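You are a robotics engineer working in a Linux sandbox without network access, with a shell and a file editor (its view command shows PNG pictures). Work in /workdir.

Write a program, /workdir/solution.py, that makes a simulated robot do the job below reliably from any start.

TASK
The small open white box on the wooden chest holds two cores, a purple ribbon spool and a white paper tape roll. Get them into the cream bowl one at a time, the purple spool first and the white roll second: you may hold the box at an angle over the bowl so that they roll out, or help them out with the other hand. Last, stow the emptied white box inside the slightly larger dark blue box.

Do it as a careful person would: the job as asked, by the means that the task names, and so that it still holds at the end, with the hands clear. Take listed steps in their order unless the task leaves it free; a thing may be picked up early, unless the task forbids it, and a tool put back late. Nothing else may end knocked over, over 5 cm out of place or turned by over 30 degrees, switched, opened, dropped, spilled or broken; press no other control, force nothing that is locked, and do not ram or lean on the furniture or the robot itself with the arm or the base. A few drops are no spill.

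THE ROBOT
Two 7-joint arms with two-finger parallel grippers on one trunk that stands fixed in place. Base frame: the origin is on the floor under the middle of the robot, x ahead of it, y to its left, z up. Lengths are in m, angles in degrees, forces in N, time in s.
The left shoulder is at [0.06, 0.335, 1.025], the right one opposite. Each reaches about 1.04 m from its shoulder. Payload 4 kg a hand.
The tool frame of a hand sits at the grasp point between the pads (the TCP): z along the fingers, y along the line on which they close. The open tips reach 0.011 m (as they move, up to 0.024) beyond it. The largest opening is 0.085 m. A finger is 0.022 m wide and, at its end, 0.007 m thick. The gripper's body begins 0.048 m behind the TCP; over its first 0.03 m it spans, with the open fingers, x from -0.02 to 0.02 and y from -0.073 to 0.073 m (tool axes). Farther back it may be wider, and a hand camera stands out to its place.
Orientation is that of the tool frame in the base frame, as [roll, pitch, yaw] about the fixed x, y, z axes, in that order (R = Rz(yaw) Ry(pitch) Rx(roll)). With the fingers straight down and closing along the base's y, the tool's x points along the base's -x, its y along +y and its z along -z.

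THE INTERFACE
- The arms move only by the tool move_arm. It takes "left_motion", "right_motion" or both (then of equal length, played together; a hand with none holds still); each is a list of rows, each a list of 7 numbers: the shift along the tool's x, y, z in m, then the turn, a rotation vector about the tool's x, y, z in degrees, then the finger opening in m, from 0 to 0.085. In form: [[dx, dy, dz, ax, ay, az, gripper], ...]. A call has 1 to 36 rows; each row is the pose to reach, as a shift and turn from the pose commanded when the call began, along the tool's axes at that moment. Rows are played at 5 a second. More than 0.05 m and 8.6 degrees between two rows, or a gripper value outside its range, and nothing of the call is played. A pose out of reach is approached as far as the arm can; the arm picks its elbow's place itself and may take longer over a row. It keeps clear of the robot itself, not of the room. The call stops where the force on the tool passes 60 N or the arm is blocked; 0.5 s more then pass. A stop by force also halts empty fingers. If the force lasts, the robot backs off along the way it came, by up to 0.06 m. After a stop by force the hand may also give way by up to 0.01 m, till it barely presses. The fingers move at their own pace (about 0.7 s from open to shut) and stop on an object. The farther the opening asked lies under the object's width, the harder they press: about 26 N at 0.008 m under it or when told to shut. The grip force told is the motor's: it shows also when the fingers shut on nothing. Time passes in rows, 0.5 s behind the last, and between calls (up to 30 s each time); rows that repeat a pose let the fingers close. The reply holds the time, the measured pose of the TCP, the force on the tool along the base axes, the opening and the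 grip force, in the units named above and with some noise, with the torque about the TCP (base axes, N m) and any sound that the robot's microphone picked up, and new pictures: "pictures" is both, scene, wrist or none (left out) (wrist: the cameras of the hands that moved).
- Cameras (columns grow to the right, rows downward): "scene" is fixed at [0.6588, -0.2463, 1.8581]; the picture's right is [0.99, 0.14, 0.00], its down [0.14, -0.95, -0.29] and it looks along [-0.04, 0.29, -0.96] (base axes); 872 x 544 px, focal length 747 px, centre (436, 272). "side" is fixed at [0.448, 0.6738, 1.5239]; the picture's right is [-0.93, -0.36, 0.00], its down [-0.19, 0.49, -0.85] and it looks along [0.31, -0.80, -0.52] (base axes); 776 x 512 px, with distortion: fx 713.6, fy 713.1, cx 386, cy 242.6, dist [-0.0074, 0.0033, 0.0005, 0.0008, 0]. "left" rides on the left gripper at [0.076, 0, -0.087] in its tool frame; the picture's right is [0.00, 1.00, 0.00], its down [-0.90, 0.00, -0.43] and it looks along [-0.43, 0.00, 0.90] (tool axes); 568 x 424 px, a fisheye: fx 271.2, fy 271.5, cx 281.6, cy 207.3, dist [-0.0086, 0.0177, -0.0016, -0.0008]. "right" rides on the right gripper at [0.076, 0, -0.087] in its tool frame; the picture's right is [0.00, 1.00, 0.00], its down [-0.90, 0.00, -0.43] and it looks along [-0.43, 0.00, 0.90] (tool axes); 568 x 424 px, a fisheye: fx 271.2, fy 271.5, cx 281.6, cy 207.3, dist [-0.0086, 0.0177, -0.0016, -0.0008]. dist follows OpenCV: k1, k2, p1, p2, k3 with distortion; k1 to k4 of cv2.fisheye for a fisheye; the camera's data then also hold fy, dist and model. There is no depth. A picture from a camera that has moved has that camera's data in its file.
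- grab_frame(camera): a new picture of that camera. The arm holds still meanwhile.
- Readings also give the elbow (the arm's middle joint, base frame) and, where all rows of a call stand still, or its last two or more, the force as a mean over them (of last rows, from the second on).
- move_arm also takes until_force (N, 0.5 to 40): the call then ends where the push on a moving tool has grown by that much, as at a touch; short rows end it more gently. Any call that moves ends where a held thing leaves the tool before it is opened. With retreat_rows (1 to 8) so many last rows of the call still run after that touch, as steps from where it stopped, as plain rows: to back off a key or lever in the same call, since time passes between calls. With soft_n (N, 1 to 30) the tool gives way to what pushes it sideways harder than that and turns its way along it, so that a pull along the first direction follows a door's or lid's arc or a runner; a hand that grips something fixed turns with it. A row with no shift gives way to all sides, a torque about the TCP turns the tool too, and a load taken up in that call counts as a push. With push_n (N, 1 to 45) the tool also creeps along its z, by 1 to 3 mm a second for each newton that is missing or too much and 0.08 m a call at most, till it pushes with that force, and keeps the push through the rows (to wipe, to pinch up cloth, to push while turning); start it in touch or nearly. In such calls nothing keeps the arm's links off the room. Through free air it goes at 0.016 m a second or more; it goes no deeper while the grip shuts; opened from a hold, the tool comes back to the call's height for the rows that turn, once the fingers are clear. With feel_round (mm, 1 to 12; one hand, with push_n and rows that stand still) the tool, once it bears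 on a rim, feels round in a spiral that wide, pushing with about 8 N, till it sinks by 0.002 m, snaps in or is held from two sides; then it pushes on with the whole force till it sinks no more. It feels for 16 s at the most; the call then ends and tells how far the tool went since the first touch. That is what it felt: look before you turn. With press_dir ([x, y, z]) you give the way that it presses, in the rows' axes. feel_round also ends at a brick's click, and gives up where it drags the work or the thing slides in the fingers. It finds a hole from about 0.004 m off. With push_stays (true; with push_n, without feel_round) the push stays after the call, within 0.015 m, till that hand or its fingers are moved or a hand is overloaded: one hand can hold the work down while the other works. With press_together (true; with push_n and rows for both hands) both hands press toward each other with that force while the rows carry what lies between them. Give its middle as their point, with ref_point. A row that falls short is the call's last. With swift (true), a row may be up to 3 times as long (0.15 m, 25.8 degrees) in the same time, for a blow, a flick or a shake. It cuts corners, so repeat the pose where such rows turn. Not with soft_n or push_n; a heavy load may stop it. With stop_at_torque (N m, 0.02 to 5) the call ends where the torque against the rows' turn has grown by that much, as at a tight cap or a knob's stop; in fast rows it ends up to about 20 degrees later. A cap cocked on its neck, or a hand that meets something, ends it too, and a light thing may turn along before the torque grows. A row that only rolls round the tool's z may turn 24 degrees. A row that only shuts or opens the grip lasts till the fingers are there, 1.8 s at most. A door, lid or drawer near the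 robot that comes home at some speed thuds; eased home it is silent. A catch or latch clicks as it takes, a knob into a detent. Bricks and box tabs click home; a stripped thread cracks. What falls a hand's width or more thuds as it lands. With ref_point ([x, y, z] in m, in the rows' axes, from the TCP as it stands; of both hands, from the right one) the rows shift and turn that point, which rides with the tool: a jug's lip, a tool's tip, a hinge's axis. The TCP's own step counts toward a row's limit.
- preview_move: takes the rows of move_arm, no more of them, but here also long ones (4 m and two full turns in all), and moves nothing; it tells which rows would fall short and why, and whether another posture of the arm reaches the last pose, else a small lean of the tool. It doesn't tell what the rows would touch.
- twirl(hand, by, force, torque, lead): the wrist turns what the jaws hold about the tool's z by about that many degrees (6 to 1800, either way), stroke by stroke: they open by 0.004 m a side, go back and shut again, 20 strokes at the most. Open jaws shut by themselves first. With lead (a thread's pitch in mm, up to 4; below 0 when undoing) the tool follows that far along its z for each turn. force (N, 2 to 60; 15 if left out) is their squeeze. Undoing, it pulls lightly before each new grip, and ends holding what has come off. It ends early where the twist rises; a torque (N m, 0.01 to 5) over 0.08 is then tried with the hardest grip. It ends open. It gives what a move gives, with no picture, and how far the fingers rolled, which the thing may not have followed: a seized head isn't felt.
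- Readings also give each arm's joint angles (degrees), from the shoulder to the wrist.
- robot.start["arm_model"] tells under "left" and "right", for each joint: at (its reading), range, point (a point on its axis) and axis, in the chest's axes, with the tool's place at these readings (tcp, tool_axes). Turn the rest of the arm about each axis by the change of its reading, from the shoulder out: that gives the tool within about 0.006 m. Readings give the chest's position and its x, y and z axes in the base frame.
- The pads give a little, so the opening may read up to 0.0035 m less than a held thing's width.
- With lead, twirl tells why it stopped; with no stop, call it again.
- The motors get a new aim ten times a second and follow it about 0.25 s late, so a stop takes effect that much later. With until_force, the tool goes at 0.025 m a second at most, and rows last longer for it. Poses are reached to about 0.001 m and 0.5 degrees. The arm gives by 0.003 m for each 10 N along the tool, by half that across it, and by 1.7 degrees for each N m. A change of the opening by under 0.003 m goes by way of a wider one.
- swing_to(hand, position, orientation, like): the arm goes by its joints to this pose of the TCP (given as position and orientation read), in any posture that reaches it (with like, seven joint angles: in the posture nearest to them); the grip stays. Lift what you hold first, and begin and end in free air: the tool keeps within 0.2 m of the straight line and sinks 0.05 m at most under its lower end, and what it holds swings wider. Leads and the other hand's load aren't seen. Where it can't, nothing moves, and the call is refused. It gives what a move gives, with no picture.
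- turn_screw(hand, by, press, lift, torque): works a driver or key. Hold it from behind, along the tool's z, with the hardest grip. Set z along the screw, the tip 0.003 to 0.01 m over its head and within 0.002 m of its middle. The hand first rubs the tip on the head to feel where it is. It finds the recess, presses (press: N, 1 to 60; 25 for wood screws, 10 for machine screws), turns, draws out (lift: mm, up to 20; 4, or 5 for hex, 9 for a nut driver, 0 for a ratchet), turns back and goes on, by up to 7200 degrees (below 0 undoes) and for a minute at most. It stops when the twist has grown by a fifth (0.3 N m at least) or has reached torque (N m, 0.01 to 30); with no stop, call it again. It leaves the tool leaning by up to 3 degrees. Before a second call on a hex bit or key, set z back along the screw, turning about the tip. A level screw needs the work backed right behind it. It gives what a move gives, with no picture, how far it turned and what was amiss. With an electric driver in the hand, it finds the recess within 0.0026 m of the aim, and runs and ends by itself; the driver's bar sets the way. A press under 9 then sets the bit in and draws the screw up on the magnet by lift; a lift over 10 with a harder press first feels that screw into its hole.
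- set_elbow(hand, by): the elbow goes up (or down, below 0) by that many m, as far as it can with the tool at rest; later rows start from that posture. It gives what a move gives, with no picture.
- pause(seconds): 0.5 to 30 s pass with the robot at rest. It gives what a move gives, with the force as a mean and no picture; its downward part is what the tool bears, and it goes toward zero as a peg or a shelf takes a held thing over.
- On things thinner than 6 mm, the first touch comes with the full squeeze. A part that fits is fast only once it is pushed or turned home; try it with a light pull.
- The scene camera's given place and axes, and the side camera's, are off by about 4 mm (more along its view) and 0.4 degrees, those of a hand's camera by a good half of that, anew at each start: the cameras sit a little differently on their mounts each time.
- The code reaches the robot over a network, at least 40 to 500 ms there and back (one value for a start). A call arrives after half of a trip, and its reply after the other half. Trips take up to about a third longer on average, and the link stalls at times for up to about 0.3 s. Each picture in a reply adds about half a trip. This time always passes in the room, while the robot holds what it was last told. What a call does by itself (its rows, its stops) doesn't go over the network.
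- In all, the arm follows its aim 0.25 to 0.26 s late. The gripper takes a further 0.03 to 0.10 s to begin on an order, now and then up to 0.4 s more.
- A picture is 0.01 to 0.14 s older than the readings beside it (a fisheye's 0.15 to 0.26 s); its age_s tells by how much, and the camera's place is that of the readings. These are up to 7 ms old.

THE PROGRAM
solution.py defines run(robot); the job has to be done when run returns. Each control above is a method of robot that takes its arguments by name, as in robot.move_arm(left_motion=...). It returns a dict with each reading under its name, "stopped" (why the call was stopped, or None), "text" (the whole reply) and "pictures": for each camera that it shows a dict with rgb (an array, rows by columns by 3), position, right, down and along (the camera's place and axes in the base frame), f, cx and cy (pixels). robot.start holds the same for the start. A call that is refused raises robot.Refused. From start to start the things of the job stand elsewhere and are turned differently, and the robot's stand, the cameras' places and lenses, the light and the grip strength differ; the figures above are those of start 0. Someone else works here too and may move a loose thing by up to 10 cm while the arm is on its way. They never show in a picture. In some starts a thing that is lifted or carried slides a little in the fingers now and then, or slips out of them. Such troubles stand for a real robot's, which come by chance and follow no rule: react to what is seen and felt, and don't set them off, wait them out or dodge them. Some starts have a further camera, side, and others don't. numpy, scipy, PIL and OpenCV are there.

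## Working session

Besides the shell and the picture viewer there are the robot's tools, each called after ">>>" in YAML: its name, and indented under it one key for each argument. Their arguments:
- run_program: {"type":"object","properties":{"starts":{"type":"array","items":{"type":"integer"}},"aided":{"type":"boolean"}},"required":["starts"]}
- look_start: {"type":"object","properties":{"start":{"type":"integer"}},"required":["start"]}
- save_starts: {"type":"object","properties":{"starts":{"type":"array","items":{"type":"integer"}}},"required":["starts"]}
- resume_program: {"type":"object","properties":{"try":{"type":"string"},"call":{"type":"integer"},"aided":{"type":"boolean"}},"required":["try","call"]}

Start 0 reads:
t: 0.0
left_position: [0.4115, 0.2054, 1.1476]
left_orientation: [-180.0, 0.0, -180.0]
left_force: [0.9, -0.8, -0.5]
left_wrist_torque: [0.02, 0.04, 0.0]
left_opening: 0.0851
left_gripper_force: 0.0
left_joint angles: [4.5, 8.9, -18.1, 78.6, 2.8, 92.9, 157.8]
left_elbow: [0.1241, 0.3298, 1.4399]
right_position: [0.343, -0.1545, 1.2208]
right_orientation: [180.0, 0.0, 180.0]
right_force: [0.7, 0.2, 0.1]
right_wrist_torque: [0.01, 0.0, 0.01]
right_opening: 0.0854
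right_gripper_force: 0.1
right_joint angles: [31.2, 4.2, -0.4, 69.9, 0.0, 105.9, 148.4]
right_elbow: [0.0892, -0.3214, 1.4451]
chest position: [-0.0001, -0.0001, 1.0249]
chest axes: [[1.0, -0.0004, 0.0], [0.0004, 1.0, 0.0], [0.0, 0.0, 1.0]]
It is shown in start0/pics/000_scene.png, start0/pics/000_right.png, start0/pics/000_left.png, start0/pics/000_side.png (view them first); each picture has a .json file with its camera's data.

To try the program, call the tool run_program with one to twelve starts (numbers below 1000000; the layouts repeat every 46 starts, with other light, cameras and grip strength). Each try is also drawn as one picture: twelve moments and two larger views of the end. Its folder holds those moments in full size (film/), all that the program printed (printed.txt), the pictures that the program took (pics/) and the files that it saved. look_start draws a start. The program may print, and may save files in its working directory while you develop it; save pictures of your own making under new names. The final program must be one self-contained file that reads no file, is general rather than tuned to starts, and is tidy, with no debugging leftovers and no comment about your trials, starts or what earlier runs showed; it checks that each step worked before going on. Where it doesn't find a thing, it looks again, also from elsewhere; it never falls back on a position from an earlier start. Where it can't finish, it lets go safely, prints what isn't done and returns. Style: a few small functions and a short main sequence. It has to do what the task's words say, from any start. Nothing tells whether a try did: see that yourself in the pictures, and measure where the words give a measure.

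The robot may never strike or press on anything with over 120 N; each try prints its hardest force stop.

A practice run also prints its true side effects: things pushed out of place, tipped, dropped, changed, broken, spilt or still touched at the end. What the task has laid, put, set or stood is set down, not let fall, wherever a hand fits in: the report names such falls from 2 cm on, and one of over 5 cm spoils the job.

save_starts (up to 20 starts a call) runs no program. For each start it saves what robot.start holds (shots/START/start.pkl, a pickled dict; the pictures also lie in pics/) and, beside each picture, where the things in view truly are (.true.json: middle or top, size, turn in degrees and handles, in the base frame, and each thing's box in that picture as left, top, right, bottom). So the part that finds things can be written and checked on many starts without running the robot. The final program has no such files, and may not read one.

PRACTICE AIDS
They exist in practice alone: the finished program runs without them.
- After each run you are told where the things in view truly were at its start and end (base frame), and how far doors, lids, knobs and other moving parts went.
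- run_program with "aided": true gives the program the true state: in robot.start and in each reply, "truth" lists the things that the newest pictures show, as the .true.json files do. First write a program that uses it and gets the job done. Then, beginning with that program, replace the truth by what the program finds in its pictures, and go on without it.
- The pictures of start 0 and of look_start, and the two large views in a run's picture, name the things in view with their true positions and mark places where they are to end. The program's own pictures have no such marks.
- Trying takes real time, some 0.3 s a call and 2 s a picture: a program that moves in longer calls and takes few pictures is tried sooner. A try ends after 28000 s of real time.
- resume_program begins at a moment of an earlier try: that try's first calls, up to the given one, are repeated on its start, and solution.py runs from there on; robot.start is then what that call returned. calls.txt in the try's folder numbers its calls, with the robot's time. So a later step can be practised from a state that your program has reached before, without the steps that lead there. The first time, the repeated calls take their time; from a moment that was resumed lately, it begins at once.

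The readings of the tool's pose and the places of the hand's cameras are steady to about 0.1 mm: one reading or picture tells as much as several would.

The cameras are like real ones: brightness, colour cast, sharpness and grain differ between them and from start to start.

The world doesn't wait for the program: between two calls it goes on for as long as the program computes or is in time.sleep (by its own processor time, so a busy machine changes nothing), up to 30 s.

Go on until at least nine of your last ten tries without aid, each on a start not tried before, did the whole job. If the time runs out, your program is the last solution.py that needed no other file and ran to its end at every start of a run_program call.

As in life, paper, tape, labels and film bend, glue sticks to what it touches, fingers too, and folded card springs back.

```bash
cd /workdir; ls -laR . | head -50; for f in start0/pics/*.json; do echo $f; cat $f; echo; done; nproc; free -g; python3 -c "import cv2, scipy, numpy; print(cv2.__version__, scipy.__version__, numpy.__version__)"; pip list 2>/dev/null
```

```text
.:
total 16
drwxr-xr-x  4 agent agent 4096 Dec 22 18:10 .
drwxr-xr-x 22 root  root  4096 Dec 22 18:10 ..
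drwxr-xr-x  2 agent agent 4096 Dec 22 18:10 pics
drwxr-xr-x  3 agent agent 4096 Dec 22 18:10 start0

./pics:
total 8
drwxr-xr-x 2 agent agent 4096 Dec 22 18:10 .
drwxr-xr-x 4 agent agent 4096 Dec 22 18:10 ..

./start0:
total 12
drwxr-xr-x 3 agent agent 4096 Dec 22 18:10 .
drwxr-xr-x 4 agent agent 4096 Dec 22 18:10 ..
drwxr-xr-x 2 agent agent 4096 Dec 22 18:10 pics

./start0/pics:
total 1576
drwxr-xr-x 2 agent agent   4096 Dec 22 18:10 .
drwxr-xr-x 3 agent agent   4096 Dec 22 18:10 ..
-rw-r--r-- 1 agent agent    270 Jan  1  1970 000_left.json
-rw-r--r-- 1 agent agent 289595 Jan  1  1970 000_left.png
-rw-r--r-- 1 agent agent    274 Jan  1  1970 000_right.json
-rw-r--r-- 1 agent agent 273151 Jan  1  1970 000_right.png
-rw-r--r-- 1 agent agent    198 Jan  1  1970 000_scene.json
-rw-r--r-- 1 agent agent 588838 Jan  1  1970 000_scene.png
-rw-r--r-- 1 agent agent    276 Jan  1  1970 000_side.json
-rw-r--r-- 1 agent agent 433829 Jan  1  1970 000_side.png
start0/pics/000_left.json
{"position": [0.336, 0.206, 1.2346], "right": [0.0014, 1.0, 0.0013], "down": [0.9026, -0.0019, 0.4304], "along": [0.4304, 0.0006, -0.9026], "f": 271.2, "cx": 281.6, "cy": 207.3, "fy": 271.5, "dist": [-0.0086, 0.0177, -0.0016, -0.0008], "model": "fisheye", "age_s": 0.17}
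start0/pics/000_right.json
{"position": [0.2665, -0.1535, 1.3081], "right": [0.0018, 1.0, 0.0013], "down": [0.9026, -0.0022, 0.4305], "along": [0.4306, 0.0004, -0.9026], "f": 271.2, "cx": 281.6, "cy": 207.3, "fy": 271.5, "dist": [-0.0086, 0.0177, -0.0016, -0.0008], "model": "fisheye", "age_s": 0.238}
start0/pics/000_scene.json
{"position": [0.6588, -0.2463, 1.8581], "right": [0.9896, 0.1438, 0.0], "down": [0.1376, -0.9463, -0.2925], "along": [-0.0421, 0.2895, -0.9563], "f": 747.3, "cx": 436.0, "cy": 272.0, "age_s": 0.115}
start0/pics/000_side.json
{"position": [0.448, 0.6738, 1.5239], "right": [-0.9337, -0.3581, 0.0], "down": [-0.1868, 0.4871, -0.8531], "along": [0.3055, -0.7965, -0.5217], "f": 713.6, "cx": 386.0, "cy": 242.6, "fy": 713.1, "dist": [-0.0074, 0.0033, 0.0005, 0.0008, 0], "model": "radial", "age_s": 0.101}
2
               total        used        free      shared  buff/cache   available
Mem:               3           0           3           0           0           3
Swap:              0           0           0
4.12.0 1.16.1 2.3.5
```

View /workdir/start0/pics/000_scene.png

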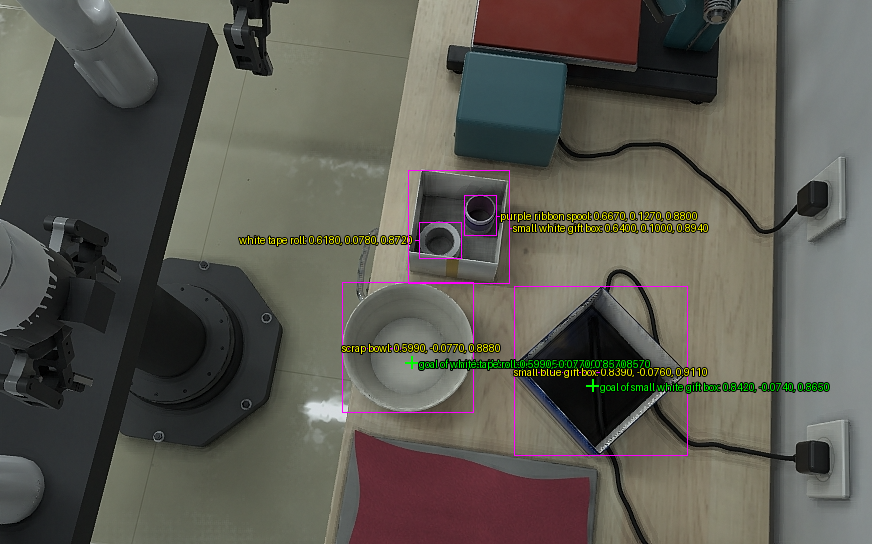

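View /workdir/start0/pics/000_right.png

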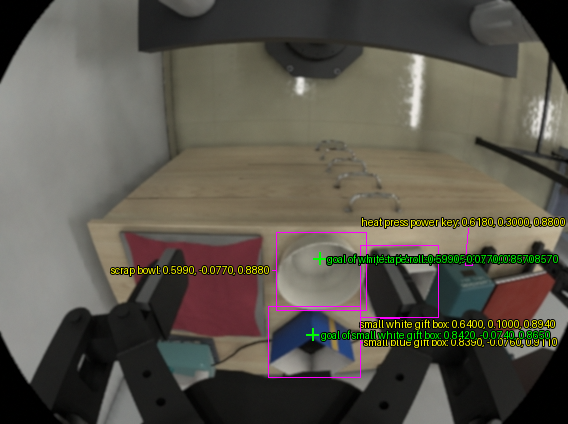

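View /workdir/start0/pics/000_left.png

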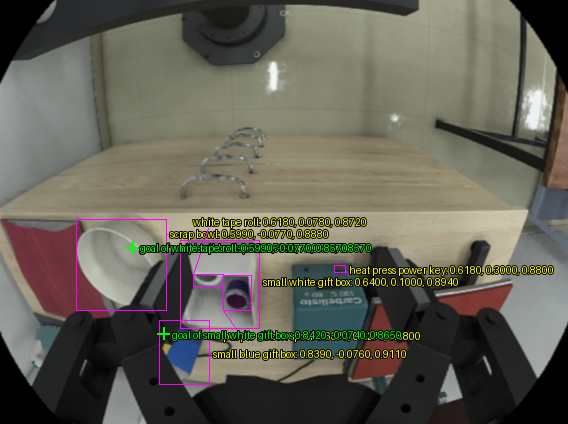

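View /workdir/start0/pics/000_side.png

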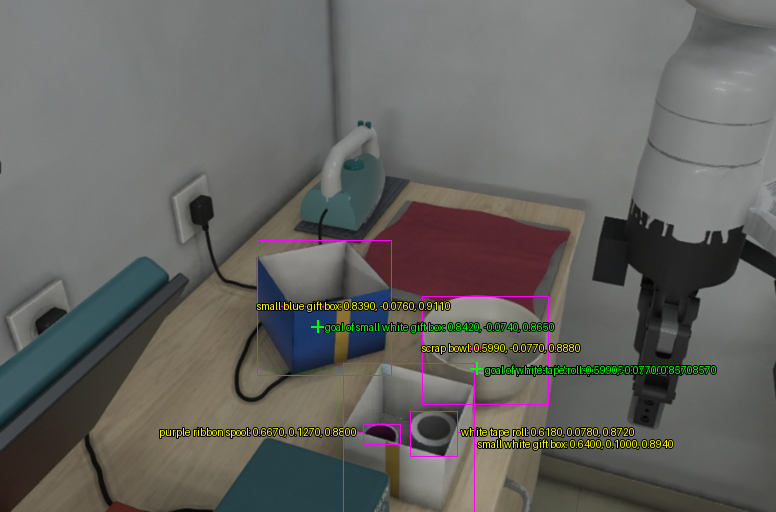

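>>> save_starts:
  starts: [0,1,2,3,4,5,6,7,8,9,10,11,12,13,14,15,16,17,18,19]

```text
shots/0: start.pkl, pics/000_scene.true.json, pics/000_right.true.json, pics/000_left.true.json, pics/000_side.true.json
shots/1: start.pkl, pics/000_scene.true.json, pics/000_right.true.json, pics/000_left.true.json, pics/000_side.true.json
shots/2: start.pkl, pics/000_scene.true.json, pics/000_right.true.json, pics/000_left.true.json, pics/000_side.true.json
shots/3: start.pkl, pics/000_scene.true.json, pics/000_right.true.json, pics/000_left.true.json, pics/000_side.true.json
shots/4: start.pkl, pics/000_scene.true.json, pics/000_right.true.json, pics/000_left.true.json, pics/000_side.true.json
shots/5: start.pkl, pics/000_scene.true.json, pics/000_right.true.json, pics/000_left.true.json, pics/000_side.true.json
shots/6: start.pkl, pics/000_scene.true.json, pics/000_right.true.json, pics/000_left.true.json, pics/000_side.true.json
shots/7: start.pkl, pics/000_scene.true.json, pics/000_right.true.json, pics/000_left.true.json, pics/000_side.true.json
shots/8: start.pkl, pics/000_scene.true.json, pics/000_right.true.json, pics/000_left.true.json, pics/000_side.true.json
shots/9: start.pkl, pics/000_scene.true.json, pics/000_right.true.json, pics/000_left.true.json, pics/000_side.true.json
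shots/10: start.pkl, pics/000_scene.true.json, pics/000_right.true.json, pics/000_left.true.json, pics/000_side.true.json
shots/11: start.pkl, pics/000_scene.true.json, pics/000_right.true.json, pics/000_left.true.json, pics/000_side.true.json
shots/12: start.pkl, pics/000_scene.true.json, pics/000_right.true.json, pics/000_left.true.json, pics/000_side.true.json
shots/13: start.pkl, pics/000_scene.true.json, pics/000_right.true.json, pics/000_left.true.json, pics/000_side.true.json
shots/14: start.pkl, pics/000_scene.true.json, pics/000_right.true.json, pics/000_left.true.json, pics/000_side.true.json
shots/15: start.pkl, pics/000_scene.true.json, pics/000_right.true.json, pics/000_left.true.json, pics/000_side.true.json
shots/16: start.pkl, pics/000_scene.true.json, pics/000_right.true.json, pics/000_left.true.json, pics/000_side.true.json
shots/17: start.pkl, pics/000_scene.true.json, pics/000_right.true.json, pics/000_left.true.json, pics/000_side.true.json
shots/18: start.pkl, pics/000_scene.true.json, pics/000_right.true.json, pics/000_left.true.json, pics/000_side.true.json
shots/19: start.pkl, pics/000_scene.true.json, pics/000_right.true.json, pics/000_left.true.json, pics/000_side.true.json
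```

```bash
cd /workdir; ls -R shots/0 shots/1; cat shots/0/pics/000_scene.true.json; echo; cat shots/0/pics/000_side.true.json; echo; python3 -c "
import pickle
d=pickle.load(open('shots/0/start.pkl','rb'))
for k,v in d.items():
    if k=='pictures':
        for c,p in v.items(): print(c,{a:(b if a!='rgb' else b.shape) for a,b in p.items()})
    else: print(k,repr(v))
"
```

```text
shots/0:
pics
start.pkl

shots/0/pics:
000_left.json
000_left.png
000_left.true.json
000_right.json
000_right.png
000_right.true.json
000_scene.json
000_scene.png
000_scene.true.json
000_side.json
000_side.png
000_side.true.json

shots/1:
pics
start.pkl

shots/1/pics:
000_left.json
000_left.png
000_left.true.json
000_right.json
000_right.png
000_right.true.json
000_scene.json
000_scene.png
000_scene.true.json
000_side.json
000_side.png
000_side.true.json
{"time_s": 0.0, "things": [{"name": "purple ribbon spool", "centre": [0.667, 0.127, 0.88], "size": [0.044, 0.044, 0.052], "yaw": 180.0, "tilt": 0, "foot_top_z": [0.854, 0.906], "box": [464, 195, 496, 235]}, {"name": "scrap bowl", "centre": [0.599, -0.077, 0.888], "size": [0.166, 0.162, 0.076], "yaw": -5.0, "tilt": 0, "foot_top_z": [0.85, 0.926], "box": [342, 282, 473, 412]}, {"name": "white tape roll", "centre": [0.618, 0.078, 0.872], "size": [0.057, 0.057, 0.037], "yaw": 180.0, "tilt": 0, "foot_top_z": [0.854, 0.891], "box": [419, 222, 461, 258]}, {"name": "small white gift box", "centre": [0.64, 0.1, 0.894], "size": [0.118, 0.118, 0.087], "yaw": 180.0, "tilt": 0, "foot_top_z": [0.85, 0.937], "box": [408, 170, 509, 283]}, {"name": "small blue gift box", "centre": [0.839, -0.076, 0.911], "size": [0.144, 0.144, 0.107], "yaw": 49.0, "tilt": 5, "foot_top_z": [0.85, 0.972], "box": [514, 286, 687, 455]}, {"name": "heat press power key", "centre":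 [0.618, 0.3, 0.88], "handles": [[0.616, 0.3, 0.88]], "moves": "slides", "axis": [1.0, 0.0, 0.0], "now": -0.0, "shut_open": [0.0, 0.002]}]}
{"time_s": 0.0, "things": [{"name": "purple ribbon spool", "centre": [0.667, 0.127, 0.88], "size": [0.044, 0.044, 0.052], "yaw": 180.0, "tilt": 0, "foot_top_z": [0.854, 0.906], "box": [363, 424, 400, 444]}, {"name": "scrap bowl", "centre": [0.599, -0.077, 0.888], "size": [0.166, 0.162, 0.076], "yaw": -5.0, "tilt": 0, "foot_top_z": [0.85, 0.926], "box": [422, 296, 548, 404]}, {"name": "white tape roll", "centre": [0.618, 0.078, 0.872], "size": [0.057, 0.057, 0.037], "yaw": 180.0, "tilt": 0, "foot_top_z": [0.854, 0.891], "box": [410, 411, 457, 456]}, {"name": "small white gift box", "centre": [0.64, 0.1, 0.894], "size": [0.118, 0.118, 0.087], "yaw": 180.0, "tilt": 0, "foot_top_z": [0.85, 0.937], "box": [343, 363, 474, 512]}, {"name": "small blue gift box", "centre": [0.839, -0.076, 0.911], "size": [0.144, 0.144, 0.107], "yaw": 49.0, "tilt": 5, "foot_top_z": [0.85, 0.972], "box": [257, 240, 391, 375]}, {"name": "heat press power key", "centre": [0.618, 0.3, 0.88], "handles": [[0.616, 0.3, 0.88]], "moves": "slides", "axis": [1.0, 0.0, 0.0], "now": -0.0, "shut_open": [0.0, 0.002]}]}
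stopped None
text 't: 0.0\nleft_position: [0.4115, 0.2054, 1.1476]\nleft_orientation: [-180.0, 0.0, -180.0]\nleft_force: [0.9, -0.8, -0.5]\nleft_wrist_torque: [0.02, 0.04, 0.0]\nleft_opening: 0.0851\nleft_gripper_force: 0.0\nleft_joint angles: [4.5, 8.9, -18.1, 78.6, 2.8, 92.9, 157.8]\nleft_elbow: [0.1241, 0.3298, 1.4399]\nright_position: [0.343, -0.1545, 1.2208]\nright_orientation: [180.0, 0.0, 180.0]\nright_force: [0.7, 0.2, 0.1]\nright_wrist_torque: [0.01, 0.0, 0.01]\nright_opening: 0.0854\nright_gripper_force: 0.1\nright_joint angles: [31.2, 4.2, -0.4, 69.9, 0.0, 105.9, 148.4]\nright_elbow: [0.0892, -0.3214, 1.4451]\nchest position: [-0.0001, -0.0001, 1.0249]\nchest axes: [[1.0, -0.0004, 0.0], [0.0004, 1.0, 0.0], [0.0, 0.0, 1.0]]'
t 0.0
left_position [0.4115, 0.2054, 1.1476]
left_orientation [-180.0, 0.0, -180.0]
left_force [0.9, -0.8, -0.5]
left_wrist_torque [0.02, 0.04, 0.0]
left_opening 0.0851
left_gripper_force 0.0
left_joint angles [4.5, 8.9, -18.1, 78.6, 2.8, 92.9, 157.8]
left_elbow [0.1241, 0.3298, 1.4399]
right_position [0.343, -0.1545, 1.2208]
right_orientation [180.0, 0.0, 180.0]
right_force [0.7, 0.2, 0.1]
right_wrist_torque [0.01, 0.0, 0.01]
right_opening 0.0854
right_gripper_force 0.1
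right_joint angles [31.2, 4.2, -0.4, 69.9, 0.0, 105.9, 148.4]
right_elbow [0.0892, -0.3214, 1.4451]
chest position [-0.0001, -0.0001, 1.0249]
chest axes [[1.0, -0.0004, 0.0], [0.0004, 1.0, 0.0], [0.0, 0.0, 1.0]]
scene {'position': array([ 0.6588, -0.2463,  1.8581]), 'right': array([0.9896, 0.1438, 0.    ]), 'down': array([ 0.1376, -0.9463, -0.2925]), 'along': array([-0.0421,  0.2895, -0.9563]), 'f': 747.3, 'cx': 436.0, 'cy': 272.0, 'age_s': 0.115, 'rgb': (544, 872, 3)}
right {'position': array([ 0.2665, -0.1535,  1.3081]), 'right': array([0.0018, 1.    , 0.0013]), 'down': array([ 0.9026, -0.0022,  0.4305]), 'along': array([ 4.306e-01,  4.000e-04, -9.026e-01]), 'f': 271.2, 'cx': 281.6, 'cy': 207.3, 'fy': 271.5, 'dist': array([-0.0086,  0.0177, -0.0016, -0.0008]), 'model': 'fisheye', 'age_s': 0.238, 'rgb': (424, 568, 3)}
left {'position': array([0.336 , 0.206 , 1.2346]), 'right': array([0.0014, 1.    , 0.0013]), 'down': array([ 0.9026, -0.0019,  0.4304]), 'along': array([ 4.304e-01,  6.000e-04, -9.026e-01]), 'f': 271.2, 'cx': 281.6, 'cy': 207.3, 'fy': 271.5, 'dist': array([-0.0086,  0.0177, -0.0016, -0.0008]), 'model': 'fisheye', 'age_s': 0.17, 'rgb': (424, 568, 3)}
side {'position': array([0.448 , 0.6738, 1.5239]), 'right': array([-0.9337, -0.3581,  0.    ]), 'down': array([-0.1868,  0.4871, -0.8531]), 'along': array([ 0.3055, -0.7965, -0.5217]), 'f': 713.6, 'cx': 386.0, 'cy': 242.6, 'fy': 713.1, 'dist': array([-0.0074,  0.0033,  0.0005,  0.0008,  0.    ]), 'model': 'radial', 'age_s': 0.101, 'rgb': (512, 776, 3)}
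arm_model {'left': {'at': [4.53, 8.89, -18.08, 78.61, 2.75, 92.93, 157.76], 'range': [[-175.0, 175.0], [-126.0, 126.0], [-175.0, 175.0], [2.0, 145.0], [-175.0, 175.0], [-117.0, 117.0], [-175.0, 175.0]], 'point': [[0.06, 0.33, -0.1284], [0.0604, 0.3354, 0.0], [0.0933, 0.3391, 0.2079], [0.1233, 0.3307, 0.416], [0.3135, 0.2459, 0.427], [0.4114, 0.2057, 0.4324], [0.4113, 0.2055, 0.2649]], 'axis': [[0.0, 0.0, -1.0], [0.0789, 0.9969, 0.0], [0.1541, -0.0122, 0.988], [0.3807, 0.9235, -0.048], [0.9243, -0.3784, 0.0511], [0.3788, 0.9255, 0.0], [-0.0001, 0.0, -1.0]], 'slides': [False, False, False, False, False, False, False], 'tcp': [0.4113, 0.2056, 0.1229], 'tool_axes': [[-1.0, 0.0003, 0.0001], [0.0003, 1.0, 0.0], [-0.0001, 0.0, -1.0]]}, 'right': {'at': [31.25, 4.2, -0.38, 69.95, 0.03, 105.85, 148.36], 'range': [[-175.0, 175.0], [-126.0, 126.0], [-175.0, 175.0], [2.0, 145.0], [-175.0, 175.0], [-117.0, 117.0], [-175.0, 175.0]], 'point': [[0.06, -0.33, -0.1284], [0.0628, -0.3346, 0.0], [0.0793, -0.3321, 0.2098], [0.0891, -0.3187, 0.4196], [0.2565, -0.2081, 0.4766], [0.3431, -0.1545, 0.5055], [0.3431, -0.1544, 0.3381]], 'axis': [[0.0, 0.0, 1.0], [-0.5187, 0.8549, 0.0], [-0.0625, -0.0379, -0.9973], [-0.5244, 0.8515, 0.0005], [-0.8192, -0.5043, -0.2733], [-0.5243, 0.8516, 0.0001], [-0.0001, -0.0001, 1.0]], 'slides': [False, False, False, False, False, False, False], 'tcp': [0.3431, -0.1544, 0.196], 'tool_axes': [[-1.0, 0.0004, -0.0001], [0.0004, 1.0, 0.0001], [0.0001, 0.0001, -1.0]]}}
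```

>>> save_starts:
  starts: [20,21,22,23,24,25,26,27,28,29,30,31,32,33,34,35]

```text
shots/20: start.pkl, pics/000_scene.true.json, pics/000_right.true.json, pics/000_left.true.json, pics/000_side.true.json
shots/21: start.pkl, pics/000_scene.true.json, pics/000_right.true.json, pics/000_left.true.json, pics/000_side.true.json
shots/22: start.pkl, pics/000_scene.true.json, pics/000_right.true.json, pics/000_left.true.json, pics/000_side.true.json
shots/23: start.pkl, pics/000_scene.true.json, pics/000_right.true.json, pics/000_left.true.json, pics/000_side.true.json
shots/24: start.pkl, pics/000_scene.true.json, pics/000_right.true.json, pics/000_left.true.json, pics/000_side.true.json
shots/25: start.pkl, pics/000_scene.true.json, pics/000_right.true.json, pics/000_left.true.json, pics/000_side.true.json
shots/26: start.pkl, pics/000_scene.true.json, pics/000_right.true.json, pics/000_left.true.json, pics/000_side.true.json
shots/27: start.pkl, pics/000_scene.true.json, pics/000_right.true.json, pics/000_left.true.json, pics/000_side.true.json
shots/28: start.pkl, pics/000_scene.true.json, pics/000_right.true.json, pics/000_left.true.json, pics/000_side.true.json
shots/29: start.pkl, pics/000_scene.true.json, pics/000_right.true.json, pics/000_left.true.json, pics/000_side.true.json
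shots/30: start.pkl, pics/000_scene.true.json, pics/000_right.true.json, pics/000_left.true.json, pics/000_side.true.json
shots/31: start.pkl, pics/000_scene.true.json, pics/000_right.true.json, pics/000_left.true.json, pics/000_side.true.json
shots/32: start.pkl, pics/000_scene.true.json, pics/000_right.true.json, pics/000_left.true.json, pics/000_side.true.json
shots/33: start.pkl, pics/000_scene.true.json, pics/000_right.true.json, pics/000_left.true.json, pics/000_side.true.json
shots/34: start.pkl, pics/000_scene.true.json, pics/000_right.true.json, pics/000_left.true.json, pics/000_side.true.json
shots/35: start.pkl, pics/000_scene.true.json, pics/000_right.true.json, pics/000_left.true.json, pics/000_side.true.json
```

```bash
cd /workdir; cat > tab.py <<'E'
import json,glob,pickle,os
import numpy as np
for s in sorted(int(x) for x in os.listdir('shots')):
    T={}
    for f in glob.glob(f'shots/{s}/pics/*.true.json'):
        for t in json.load(open(f))['things']: T[t['name']]=t
    d=pickle.load(open(f'shots/{s}/start.pkl','rb'))
    print(s, list(d['pictures']), d['chest position'], d['left_position'], d['right_position'], d['pictures']['scene']['position'])
    for n,t in T.items():
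        print('    ',n,t['centre'],t.get('size'),t.get('yaw'),t.get('tilt'),t.get('foot_top_z'))
E
python3 tab.py | head -150
```

```text
0 ['scene', 'right', 'left', 'side'] [-0.0001, -0.0001, 1.0249] [0.4115, 0.2054, 1.1476] [0.343, -0.1545, 1.2208] [ 0.6588 -0.2463  1.8581]
     purple ribbon spool [0.667, 0.127, 0.88] [0.044, 0.044, 0.052] 180.0 0 [0.854, 0.906]
     scrap bowl [0.599, -0.077, 0.888] [0.166, 0.162, 0.076] -5.0 0 [0.85, 0.926]
     white tape roll [0.618, 0.078, 0.872] [0.057, 0.057, 0.037] 180.0 0 [0.854, 0.891]
     small white gift box [0.64, 0.1, 0.894] [0.118, 0.118, 0.087] 180.0 0 [0.85, 0.937]
     small blue gift box [0.839, -0.076, 0.911] [0.144, 0.144, 0.107] 49.0 5 [0.85, 0.972]
     heat press power key [0.618, 0.3, 0.88] None None None None
1 ['scene', 'right', 'left', 'side'] [-0.0001, -0.0, 1.0249] [0.3937, 0.2377, 1.1718] [0.3588, -0.1126, 1.1477] [ 0.7822 -0.057   1.8548]
     purple ribbon spool [0.667, 0.127, 0.88] [0.044, 0.044, 0.052] 180.0 0 [0.854, 0.906]
     scrap bowl [0.64, -0.09, 0.888] [0.166, 0.162, 0.076] 180.0 0 [0.85, 0.926]
     white tape roll [0.618, 0.078, 0.872] [0.057, 0.057, 0.037] 180.0 0 [0.854, 0.891]
     small white gift box [0.64, 0.1, 0.894] [0.118, 0.118, 0.087] 180.0 0 [0.85, 0.937]
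     small blue gift box [0.848, 0.041, 0.907] [0.144, 0.144, 0.107] 156.0 3 [0.85, 0.965]
     heat press power key [0.618, 0.3, 0.88] None None None None
2 ['scene', 'right', 'left', 'side'] [-0.0001, -0.0001, 1.0247] [0.3449, 0.1499, 1.1919] [0.354, -0.128, 1.2206] [ 0.8283 -0.1036  1.9306]
     purple ribbon spool [0.667, 0.077, 0.88] [0.044, 0.044, 0.052] 180.0 0 [0.854, 0.906]
     scrap bowl [0.653, -0.143, 0.888] [0.166, 0.162, 0.076] -1.0 0 [0.85, 0.926]
     white tape roll [0.618, 0.028, 0.872] [0.057, 0.057, 0.037] 180.0 0 [0.854, 0.891]
     small white gift box [0.64, 0.05, 0.894] [0.118, 0.118, 0.087] 180.0 0 [0.85, 0.937]
     small blue gift box [0.951, -0.012, 0.907] [0.144, 0.144, 0.107] 118.0 3 [0.85, 0.964]
     heat press power key [0.618, 0.25, 0.88] None None None None
3 ['scene', 'right', 'left', 'side'] [0.0002, -0.0001, 1.0248] [0.305, 0.58, 1.1786] [0.3546, -0.1256, 1.1981] [0.7537 0.1566 2.0489]
     purple ribbon spool [0.717, 0.127, 0.88] [0.044, 0.044, 0.052] 180.0 0 [0.854, 0.906]
     scrap bowl [0.692, -0.079, 0.888] [0.166, 0.162, 0.076] -81.0 0 [0.85, 0.926]
     white tape roll [0.668, 0.078, 0.872] [0.057, 0.057, 0.037] 180.0 0 [0.854, 0.891]
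     small white gift box [0.69, 0.1, 0.894] [0.118, 0.118, 0.087] 180.0 0 [0.85, 0.937]
     small blue gift box [0.903, -0.06, 0.916] [0.144, 0.144, 0.107] -138.0 11 [0.85, 0.983]
4 ['scene', 'right', 'left', 'side'] [0.0001, 0.0, 1.025] [0.3489, 0.1407, 1.193] [0.4043, -0.2189, 1.1477] [ 0.8403 -0.0033  1.9131]
     purple ribbon spool [0.667, 0.077, 0.88] [0.044, 0.044, 0.052] 180.0 0 [0.854, 0.906]
     scrap bowl [0.694, -0.123, 0.888] [0.166, 0.162, 0.076] -3.0 0 [0.85, 0.926]
     white tape roll [0.618, 0.028, 0.872] [0.057, 0.057, 0.037] 180.0 0 [0.854, 0.891]
     small white gift box [0.64, 0.05, 0.894] [0.118, 0.118, 0.087] 180.0 0 [0.85, 0.937]
     small blue gift box [0.922, -0.037, 0.908] [0.144, 0.144, 0.107] -130.0 2 [0.852, 0.965]
     heat press power key [0.617, 0.25, 0.88] None None None None
5 ['scene', 'right', 'left', 'side'] [0.0001, -0.0001, 1.0247] [0.3331, 0.1754, 1.1777] [0.3584, -0.1132, 1.1475] [0.6026 0.1712 1.8747]
     purple ribbon spool [0.667, 0.127, 0.88] [0.044, 0.044, 0.052] 180.0 0 [0.854, 0.906]
     scrap bowl [0.64, -0.09, 0.888] [0.166, 0.162, 0.076] -180.0 0 [0.85, 0.926]
     white tape roll [0.618, 0.078, 0.872] [0.057, 0.057, 0.037] 180.0 0 [0.854, 0.891]
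     small white gift box [0.64, 0.1, 0.894] [0.118, 0.118, 0.087] 180.0 0 [0.85, 0.937]
     small blue gift box [0.847, -0.063, 0.907] [0.144, 0.144, 0.107] 67.0 2 [0.85, 0.964]
     heat press power key [0.617, 0.3, 0.88] None None None None
6 ['scene', 'right', 'left', 'side'] [0.0003, -0.0001, 1.0249] [0.4056, 0.2162, 1.1681] [0.3615, -0.1042, 1.1478] [0.7069 0.1729 1.8755]
     purple ribbon spool [0.667, 0.127, 0.88] [0.044, 0.044, 0.052] 180.0 0 [0.854, 0.906]
     scrap bowl [0.604, -0.094, 0.888] [0.166, 0.162, 0.076] 178.0 0 [0.85, 0.926]
     white tape roll [0.618, 0.078, 0.872] [0.057, 0.057, 0.037] 180.0 0 [0.854, 0.891]
     small white gift box [0.64, 0.1, 0.894] [0.118, 0.118, 0.087] 180.0 0 [0.85, 0.937]
     small blue gift box [0.878, 0.041, 0.906] [0.144, 0.144, 0.107] 35.0 2 [0.85, 0.963]
     heat press power key [0.618, 0.3, 0.88] None None None None
7 ['scene', 'right', 'left', 'side'] [0.0001, -0.0001, 1.0246] [0.393, 0.2391, 1.1479] [0.3654, -0.0885, 1.1476] [0.6274 0.0935 1.8995]
     purple ribbon spool [0.717, 0.177, 0.88] [0.044, 0.044, 0.052] 180.0 0 [0.854, 0.906]
     scrap bowl [0.725, -0.014, 0.888] [0.166, 0.162, 0.076] -172.0 0 [0.85, 0.926]
     white tape roll [0.668, 0.128, 0.872] [0.057, 0.057, 0.037] 180.0 0 [0.854, 0.891]
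     small white gift box [0.69, 0.15, 0.894] [0.118, 0.118, 0.087] 180.0 0 [0.85, 0.937]
     small blue gift box [0.955, 0.009, 0.906] [0.144, 0.144, 0.107] 4.0 1 [0.85, 0.961]
     heat press power key [0.667, 0.35, 0.88] None None None None
8 ['scene', 'right', 'left', 'side'] [0.0002, 0.0, 1.0248] [0.4297, 0.1632, 1.1479] [0.4032, -0.2214, 1.1695] [ 0.8401 -0.0917  1.8518]
     purple ribbon spool [0.667, 0.077, 0.88] [0.044, 0.044, 0.052] 180.0 0 [0.854, 0.906]
     scrap bowl [0.632, -0.13, 0.888] [0.166, 0.162, 0.076] -85.0 0 [0.85, 0.926]
     white tape roll [0.618, 0.028, 0.872] [0.057, 0.057, 0.037] 180.0 0 [0.854, 0.891]
     small white gift box [0.64, 0.05, 0.894] [0.118, 0.118, 0.087] 180.0 0 [0.85, 0.937]
     small blue gift box [0.86, -0.076, 0.909] [0.144, 0.144, 0.107] -52.0 4 [0.85, 0.969]
     heat press power key [0.618, 0.25, 0.88] None None None None
9 ['scene', 'right', 'left', 'side'] [-0.0001, 0.0, 1.0247] [0.4132, 0.2016, 1.1478] [0.4281, -0.1677, 1.1476] [ 0.6911 -0.2355  1.8306]
     purple ribbon spool [0.667, 0.127, 0.88] [0.044, 0.044, 0.052] 180.0 0 [0.854, 0.906]
     scrap bowl [0.64, -0.09, 0.888] [0.166, 0.162, 0.076] 180.0 0 [0.85, 0.926]
     white tape roll [0.618, 0.078, 0.872] [0.057, 0.057, 0.037] 180.0 0 [0.854, 0.891]
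     small white gift box [0.64, 0.1, 0.894] [0.118, 0.118, 0.087] 180.0 0 [0.85, 0.937]
     small blue gift box [0.891, -0.074, 0.91] [0.144, 0.144, 0.107] 106.0 5 [0.85, 0.97]
     heat press power key [0.618, 0.3, 0.88] None None None None
     red wrapping cloth [0.705, -0.352, 0.863] None None None None
     felted pressing board [0.703, -0.35, 0.856] [0.32, 0.32, 0.012] -90.0 0 [0.85, 0.862]
10 ['scene', 'right', 'left', 'side'] [0.0001, 0.0001, 1.025] [0.3279, 0.184, 1.1908] [0.3672, -0.082, 1.1477] [0.8546 0.2529 1.8748]
     purple ribbon spool [0.667, 0.127, 0.88] [0.044, 0.044, 0.052] 180.0 0 [0.854, 0.906]
     scrap bowl [0.651, -0.071, 0.888] [0.166, 0.162, 0.076] 87.0 0 [0.85, 0.926]
     white tape roll [0.618, 0.078, 0.872] [0.057, 0.057, 0.037] 180.0 0 [0.854, 0.891]
     small white gift box [0.64, 0.1, 0.894] [0.118, 0.118, 0.087] 180.0 0 [0.85, 0.937]
     small blue gift box [0.922, 0.064, 0.906] [0.144, 0.144, 0.107] -27.0 1 [0.85, 0.962]
     heat press power key [0.618, 0.3, 0.88] None None None None
11 ['scene', 'right', 'left', 'side'] [0.0002, -0.0, 1.0247] [0.3384, 0.1645, 1.1807] [0.3668, -0.0836, 1.1962] [0.4689 0.1862 1.8744]
     purple ribbon spool [0.667, 0.177, 0.88] [0.044, 0.044, 0.052] 180.0 0 [0.854, 0.906]
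     scrap bowl [0.623, -0.035, 0.888] [0.166, 0.162, 0.076] 5.0 0 [0.85, 0.926]
     white tape roll [0.618, 0.128, 0.872] [0.057, 0.057, 0.037] 180.0 0 [0.854, 0.891]
     small white gift box [0.64, 0.15, 0.894] [0.118, 0.118, 0.087] 180.0 0 [0.85, 0.937]
     small blue gift box [0.949, 0.018, 0.908] [0.144, 0.144, 0.107] 144.0 1 [0.853, 0.963]
12 ['scene', 'right', 'left', 'side'] [0.0, -0.0001, 1.0248] [0.4168, 0.1945, 1.1481] [0.3478, -0.1432, 1.2006] [0.6582 0.0563 1.8952]
     purple ribbon spool [0.667, 0.077, 0.88] [0.044, 0.044, 0.052] 180.0 0 [0.854, 0.906]
     scrap bowl [0.64, -0.14, 0.888] [0.166, 0.162, 0.076] 180.0 0 [0.85, 0.926]
     white tape roll [0.618, 0.028, 0.872] [0.057, 0.057, 0.037] 180.0 0 [0.854, 0.891]
     small white gift box [0.64, 0.05, 0.894] [0.118, 0.118, 0.087] 180.0 0 [0.85, 0.937]
     small blue gift box [0.909, -0.078, 0.926] [0.144, 0.144, 0.107] 94.0 14 [0.85, 1.001]
     heat press power key [0.618, 0.25, 0.88] None None None None
13 ['scene', 'right', 'left', 'side'] [0.0001, 0.0, 1.0248] [0.4218, 0.1827, 1.1478] [0.3552, -0.1237, 1.2002] [0.7295 0.157  1.8748]
     purple ribbon spool [0.667, 0.127, 0.88] [0.044, 0.044, 0.052] 180.0 0 [0.854, 0.906]
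     scrap bowl [0.642, -0.054, 0.888] [0.166, 0.162, 0.076] -179.0 0 [0.85, 0.926]
     white tape roll [0.618, 0.078, 0.872] [0.057, 0.057, 0.037] 180.0 0 [0.854, 0.891]
     small white gift box [0.64, 0.1, 0.894] [0.118, 0.118, 0.087] 180.0 0 [0.85, 0.937]
     small blue gift box [0.867, -0.003, 0.907] [0.144, 0.144, 0.107] 31.0 2 [0.85, 0.964]
     heat press power key [0.618, 0.3, 0.88] None None None None
14 ['scene', 'right', 'left', 'side'] [-0.0001, 0.0001, 1.0247] [0.4079, 0.2123, 1.1478] [0.4267, -0.1707, 1.1478] [0.7791 0.1031 2.2202]
     purple ribbon spool [0.667, 0.127, 0.88] [0.044, 0.044, 0.052] 180.0 0 [0.854, 0.906]
     scrap bowl [0.64, -0.09, 0.888] [0.166, 0.162, 0.076] 180.0 0 [0.85, 0.926]
     white tape roll [0.618, 0.078, 0.872] [0.057, 0.057, 0.037] 180.0 0 [0.854, 0.891]
     small white gift box [0.64, 0.1, 0.894] [0.118, 0.118, 0.087] 180.0 0 [0.85, 0.937]
     small blue gift box [0.891, 0.035, 0.905] [0.144, 0.144, 0.107] -21.0 1 [0.85, 0.959]
     heat press power key [0.618, 0.3, 0.88] None None None None
     red wrapping cloth [0.705, -0.352, 0.863] None None None None
     felted pressing board [0.703, -0.35, 0.856] [0.32, 0.32, 0.012] -90.0 0 [0.85, 0.862]
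15 ['scene', 'right', 'left', 'side'] [0.0002, 0.0001, 1.0248] [0.4058, 0.2159, 1.1722] [0.3618, -0.1026, 1.1707] [0.7473 0.2461 1.8133]
     purple ribbon spool [0.667, 0.127, 0.88] [0.044, 0.044, 0.052] 180.0 0 [0.854, 0.906]
     scrap bowl [0.64, -0.09, 0.888] [0.166, 0.162, 0.076] 180.0 0 [0.85, 0.926]
     white tape roll [0.618, 0.078, 0.872] [0.057, 0.057, 0.037] 180.0 0 [0.854, 0.891]
     small white gift box [0.64, 0.1, 0.894] [0.118, 0.118, 0.087] 180.0 0 [0.85, 0.937]
     small blue gift box [0.848, 0.048, 0.907] [0.144, 0.144, 0.107] -173.0 3 [0.85, 0.965]
     heat press power key [0.618, 0.3, 0.88] None None None None
16 ['scene', 'right', 'left', 'side'] [0.0002, 0.0, 1.0247] [0.3865, 0.2492, 1.1476] [0.3665, -0.0845, 1.1477] [0.8923 0.2342 1.8242]
     purple ribbon spool [0.717, 0.177, 0.88] [0.044, 0.044, 0.052] 180.0 0 [0.854, 0.906]
     scrap bowl [0.69, -0.04, 0.888] [0.166, 0.162, 0.076] -180.0 0 [0.85, 0.926]
     white tape roll [0.668, 0.128, 0.872] [0.057, 0.057, 0.037] 180.0 0 [0.854, 0.891]
     small white gift box [0.69, 0.15, 0.894] [0.118, 0.118, 0.087] 180.0 0 [0.85, 0.937]
     small blue gift box [0.892, 0.09, 0.908] [0.144, 0.144, 0.107] 98.0 3 [0.85, 0.967]
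     heat press power key [0.667, 0.35, 0.88] None None None None
17 ['scene', 'right', 'left', 'side'] [0.0, 0.0, 1.0248] [0.3749, 0.2664, 1.1477] [0.4323, -0.1565, 1.1476] [0.8412 0.2669 1.8746]
     purple ribbon spool [0.667, 0.177, 0.88] [0.044, 0.044, 0.052] 180.0 0 [0.854, 0.906]
     scrap bowl [0.659, -0.029, 0.888] [0.166, 0.162, 0.076] -10.0 0 [0.85, 0.926]
     white tape roll [0.618, 0.128, 0.872] [0.057, 0.057, 0.037] 180.0 0 [0.854, 0.891]
     small white gift box [0.64, 0.15, 0.894] [0.118, 0.118, 0.087] 180.0 0 [0.85, 0.937]
     small blue gift box [0.903, 0.009, 0.922] [0.144, 0.144, 0.107] -31.0 13 [0.85, 0.994]
     heat press power key [0.617, 0.35, 0.88] None None None None
     red wrapping cloth [0.705, -0.302, 0.863] None None None None
     felted pressing board [0.703, -0.3, 0.856] [0.32, 0.32, 0.012] -90.0 0 [0.85, 0.862]
18 ['scene', 'right', 'left', 'side'] [-0.0, -0.0001, 1.0247] [0.4133, 0.2014, 1.148] [0.3682, -0.0769, 1.1479] [0.8044 0.0166 1.8514]
     purple ribbon spool [0.667, 0.177, 0.88] [0.044, 0.044, 0.052] 180.0 0 [0.854, 0.906]
     scrap bowl [0.64, -0.04, 0.888] [0.166, 0.162, 0.076] 180.0 0 [0.85, 0.926]
     white tape roll [0.618, 0.128, 0.872] [0.057, 0.057, 0.037] 180.0 0 [0.854, 0.891]
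     small white gift box [0.64, 0.15, 0.894] [0.118, 0.118, 0.087] 180.0 0 [0.85, 0.937]
     small blue gift box [0.886, 0.029, 0.91] [0.144, 0.144, 0.107] -13.0 5 [0.85, 0.97]
     heat press power key [0.618, 0.35, 0.88] None None None None
19 ['scene', 'right', 'left', 'side'] [0.0001, 0.0, 1.0248] [0.3488, 0.1398, 1.1985] [0.3395, -0.1622, 1.2232] [0.8172 0.2023 1.8496]
     purple ribbon spool [0.667, 0.127, 0.88] [0.044, 0.044, 0.052] 180.0 0 [0.854, 0.906]
     scrap bowl [0.64, -0.09, 0.888] [0.166, 0.162, 0.076] 180.0 0 [0.85, 0.926]
     white tape roll [0.618, 0.078, 0.872] [0.057, 0.057, 0.037] 180.0 0 [0.854, 0.891]
     small white gift box [0.64, 0.1, 0.894] [0.118, 0.118, 0.087] 180.0 0 [0.85, 0.937]
     small blue gift box [0.861, -0.025, 0.907] [0.144, 0.144, 0.107] -6.0 2 [0.85, 0.965]
     heat press power key [0.618, 0.3, 0.88] None None None None
20 ['scene', 'right', 'left', 'side'] [0.0, -0.0, 1.0246] [0.3323, 0.1761, 1.184] [0.3485, -0.1418, 1.1716] [0.6184 0.3117 1.8686]
     purple ribbon spool [0.667, 0.077, 0.88] [0.044, 0.044, 0.052] 180.0 0 [0.854, 0.906]
     scrap bowl [0.658, -0.132, 0.888] [0.166, 0.162, 0.076] -89.0 0 [0.85, 0.926]
     white tape roll [0.618, 0.028, 0.872] [0.057, 0.057, 0.037] 180.0 0 [0.854, 0.891]
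     small white gift box [0.64, 0.05, 0.894] [0.118, 0.118, 0.087] 180.0 0 [0.85, 0.937]
     small blue gift box [0.916, -0.05, 0.907] [0.144, 0.144, 0.107] -139.0 2 [0.85, 0.964]
```

```bash
cd /workdir; python3 tab.py | tail -n +150 | grep -v "heat press\|red wrap\|felted\|purple\|tape roll"; cat > mont.py <<'E'
import sys,cv2,numpy as np
def mont(files,out,cols=3,w=None,labels=None):
    ims=[cv2.imread(f) if isinstance(f,str) else f for f in files]
    if w: ims=[cv2.resize(i,(w,int(i.shape[0]*w/i.shape[1])),interpolation=cv2.INTER_AREA if w<i.shape[1] else cv2.INTER_CUBIC) for i in ims]
    H=max(i.shape[0] for i in ims);W=max(i.shape[1] for i in ims)
    rows=(len(ims)+cols-1)//cols
    M=np.zeros((rows*H,cols*W,3),np.uint8)
    for k,i in enumerate(ims):
        i=i.copy()
        if labels: cv2.putText(i,str(labels[k]),(5,18),0,0.55,(0,255,255),2)
        M[k//cols*H:k//cols*H+i.shape[0],k%cols*W:k%cols*W+i.shape[1]]=i
    cv2.imwrite(out,M)
if __name__=='__main__':
    mont(sys.argv[4:],sys.argv[1],int(sys.argv[2]),int(sys.argv[3]),[ '/'.join(f.split('/')[-3::2]) for f in sys.argv[4:]])
E
mkdir -p v; python3 mont.py v/a.png 3 654 $(for s in 1 2 3 4 5 8 12 14 17; do echo shots/$s/pics/000_scene.png; done); python3 mont.py v/b.png 3 600 $(for s in 1 2 3 4 5 8 12 14 17; do echo shots/$s/pics/000_side.png; done)
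```

```text
     small blue gift box [0.916, -0.05, 0.907] [0.144, 0.144, 0.107] -139.0 2 [0.85, 0.964]
21 ['scene', 'right', 'left', 'side'] [-0.0001, -0.0, 1.0246] [0.3452, 0.1491, 1.1679] [0.3408, -0.1592, 1.2093] [ 0.5949 -0.1269  1.8842]
     scrap bowl [0.64, -0.14, 0.888] [0.166, 0.162, 0.076] 180.0 0 [0.85, 0.926]
     small white gift box [0.64, 0.05, 0.894] [0.118, 0.118, 0.087] 180.0 0 [0.85, 0.937]
     small blue gift box [0.866, -0.112, 0.909] [0.144, 0.144, 0.107] -5.0 3 [0.85, 0.967]
22 ['scene', 'right', 'left', 'side'] [0.0002, 0.0, 1.0247] [0.4074, 0.2135, 1.148] [0.3565, -0.12, 1.1476] [ 0.7401 -0.032   1.9174]
     scrap bowl [0.69, -0.09, 0.888] [0.166, 0.162, 0.076] 180.0 0 [0.85, 0.926]
     small white gift box [0.69, 0.1, 0.894] [0.118, 0.118, 0.087] 180.0 0 [0.85, 0.937]
     small blue gift box [0.994, 0.022, 0.907] [0.144, 0.144, 0.107] -5.0 3 [0.85, 0.965]
23 ['scene', 'right', 'left', 'side'] [0.0001, 0.0001, 1.0249] [0.344, 0.1525, 1.1687] [0.3616, -0.1037, 1.1476] [0.6847 0.161  1.8723]
     scrap bowl [0.69, -0.09, 0.888] [0.166, 0.162, 0.076] 180.0 0 [0.85, 0.926]
     small white gift box [0.69, 0.1, 0.894] [0.118, 0.118, 0.087] 180.0 0 [0.85, 0.937]
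     small blue gift box [0.889, -0.05, 0.91] [0.144, 0.144, 0.107] 2.0 6 [0.85, 0.971]
24 ['scene', 'right', 'left', 'side'] [-0.0002, 0.0003, 1.0247] [0.4329, 0.155, 1.1476] [0.3378, -0.166, 1.229] [ 0.5857 -0.3094  1.8377]
     scrap bowl [0.64, -0.14, 0.888] [0.166, 0.162, 0.076] 180.0 0 [0.85, 0.926]
     small white gift box [0.64, 0.05, 0.894] [0.118, 0.118, 0.087] 180.0 0 [0.85, 0.937]
     small blue gift box [0.832, -0.097, 0.908] [0.144, 0.144, 0.107] -131.0 3 [0.85, 0.966]
25 ['scene', 'right', 'left', 'side'] [-0.0, 0.0001, 1.0246] [0.3504, 0.137, 1.198] [0.4055, -0.2168, 1.1479] [0.8154 0.0139 1.8902]
     scrap bowl [0.64, -0.14, 0.888] [0.166, 0.162, 0.076] -180.0 0 [0.85, 0.926]
     small white gift box [0.64, 0.05, 0.894] [0.118, 0.118, 0.087] 180.0 0 [0.85, 0.937]
     small blue gift box [0.867, -0.09, 0.91] [0.144, 0.144, 0.107] -135.0 4 [0.85, 0.97]
26 ['scene', 'right', 'left', 'side'] [-0.0002, 0.0, 1.0249] [0.3453, 0.1495, 1.2218] [0.4149, -0.1981, 1.1482] [0.4292 0.067  1.8724]
     scrap bowl [0.641, -0.128, 0.888] [0.166, 0.162, 0.076] 0.0 0 [0.85, 0.926]
     small white gift box [0.64, 0.05, 0.894] [0.118, 0.118, 0.087] 180.0 0 [0.85, 0.937]
     small blue gift box [0.846, -0.095, 0.918] [0.144, 0.144, 0.107] -67.0 13 [0.85, 0.986]
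27 ['scene', 'right', 'left', 'side'] [-0.0001, -0.0, 1.0249] [0.3941, 0.2367, 1.1478] [0.3518, -0.1337, 1.1731] [0.6994 0.3308 1.8713]
     scrap bowl [0.62, -0.081, 0.888] [0.166, 0.162, 0.076] -84.0 0 [0.85, 0.926]
     small white gift box [0.64, 0.1, 0.894] [0.118, 0.118, 0.087] 180.0 0 [0.85, 0.937]
     small blue gift box [0.947, -0.035, 0.905] [0.144, 0.144, 0.107] 40.0 1 [0.85, 0.959]
28 ['scene', 'right', 'left', 'side'] [0.0, -0.0, 1.0248] [0.3255, 0.1888, 1.2096] [0.3664, -0.0862, 1.1476] [0.5341 0.0137 1.8874]
     scrap bowl [0.652, -0.04, 0.888] [0.166, 0.162, 0.076] 87.0 0 [0.85, 0.926]
     small white gift box [0.64, 0.15, 0.894] [0.118, 0.118, 0.087] 180.0 0 [0.85, 0.937]
     small blue gift box [0.854, -0.012, 0.907] [0.144, 0.144, 0.107] -170.0 3 [0.85, 0.964]
29 ['scene', 'right', 'left', 'side'] [0.0, -0.0001, 1.0246] [0.4212, 0.1841, 1.1477] [0.343, -0.1545, 1.2004] [0.6174 0.225  1.8695]
     scrap bowl [0.64, -0.14, 0.888] [0.166, 0.162, 0.076] -180.0 0 [0.85, 0.926]
     small white gift box [0.64, 0.05, 0.894] [0.118, 0.118, 0.087] 180.0 0 [0.85, 0.937]
     small blue gift box [0.91, -0.061, 0.908] [0.144, 0.144, 0.107] -62.0 3 [0.85, 0.967]
30 ['scene', 'right', 'left', 'side'] [-0.0, -0.0001, 1.0247] [0.3246, 0.1903, 1.1859] [0.4275, -0.1689, 1.1476] [ 0.6941 -0.2502  1.8899]
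     scrap bowl [0.64, -0.09, 0.888] [0.166, 0.162, 0.076] 180.0 0 [0.85, 0.926]
     small white gift box [0.64, 0.1, 0.894] [0.118, 0.118, 0.087] 180.0 0 [0.85, 0.937]
     small blue gift box [0.911, -0.012, 0.908] [0.144, 0.144, 0.107] 150.0 3 [0.85, 0.965]
31 ['scene', 'right', 'left', 'side'] [0.0, 0.0002, 1.0247] [0.4279, 0.1688, 1.1477] [0.3475, -0.1442, 1.1885] [ 0.7229 -0.2445  1.8423]
     scrap bowl [0.64, -0.09, 0.888] [0.166, 0.162, 0.076] 180.0 0 [0.85, 0.926]
     small white gift box [0.64, 0.1, 0.894] [0.118, 0.118, 0.087] 180.0 0 [0.85, 0.937]
     small blue gift box [0.852, -0.03, 0.921] [0.144, 0.144, 0.107] -63.0 12 [0.85, 0.993]
32 ['scene', 'right', 'left', 'side'] [-0.0, -0.0002, 1.0246] [0.3277, 0.1847, 1.2225] [0.3516, -0.1338, 1.1931] [0.7587 0.1935 1.9082]
     scrap bowl [0.69, -0.09, 0.888] [0.166, 0.162, 0.076] 180.0 0 [0.85, 0.926]
     small white gift box [0.69, 0.1, 0.894] [0.118, 0.118, 0.087] 180.0 0 [0.85, 0.937]
     small blue gift box [0.903, 0.044, 0.907] [0.144, 0.144, 0.107] 111.0 2 [0.85, 0.964]
33 ['scene', 'right', 'left', 'side'] [-0.0, 0.0, 1.0248] [0.4324, 0.156, 1.1477] [0.4183, -0.1906, 1.1477] [ 0.9027 -0.0571  1.817 ]
     scrap bowl [0.64, -0.14, 0.888] [0.166, 0.162, 0.076] 180.0 0 [0.85, 0.926]
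     small white gift box [0.64, 0.05, 0.894] [0.118, 0.118, 0.087] 180.0 0 [0.85, 0.937]
     small blue gift box [0.856, -0.122, 0.909] [0.144, 0.144, 0.107] 68.0 3 [0.85, 0.968]
34 ['scene', 'right', 'left', 'side'] [0.0001, -0.0001, 1.0248] [0.3275, 0.1853, 1.1836] [0.3656, -0.0891, 1.1899] [0.8456 0.0687 1.8892]
     scrap bowl [0.663, -0.067, 0.888] [0.166, 0.162, 0.076] 87.0 0 [0.85, 0.926]
     small white gift box [0.64, 0.1, 0.894] [0.118, 0.118, 0.087] 180.0 0 [0.85, 0.937]
     small blue gift box [0.899, 0.033, 0.905] [0.144, 0.144, 0.107] 12.0 2 [0.85, 0.96]
35 ['scene', 'right', 'left', 'side'] [0.0, -0.0001, 1.0248] [0.3791, 0.2598, 1.1945] [0.3605, -0.1075, 1.1476] [0.7343 0.2265 1.9068]
     scrap bowl [0.64, -0.04, 0.888] [0.166, 0.162, 0.076] 180.0 0 [0.85, 0.926]
     small white gift box [0.64, 0.15, 0.894] [0.118, 0.118, 0.087] 180.0 0 [0.85, 0.937]
     small blue gift box [0.943, 0.08, 0.912] [0.144, 0.144, 0.107] 52.0 6 [0.85, 0.974]
```

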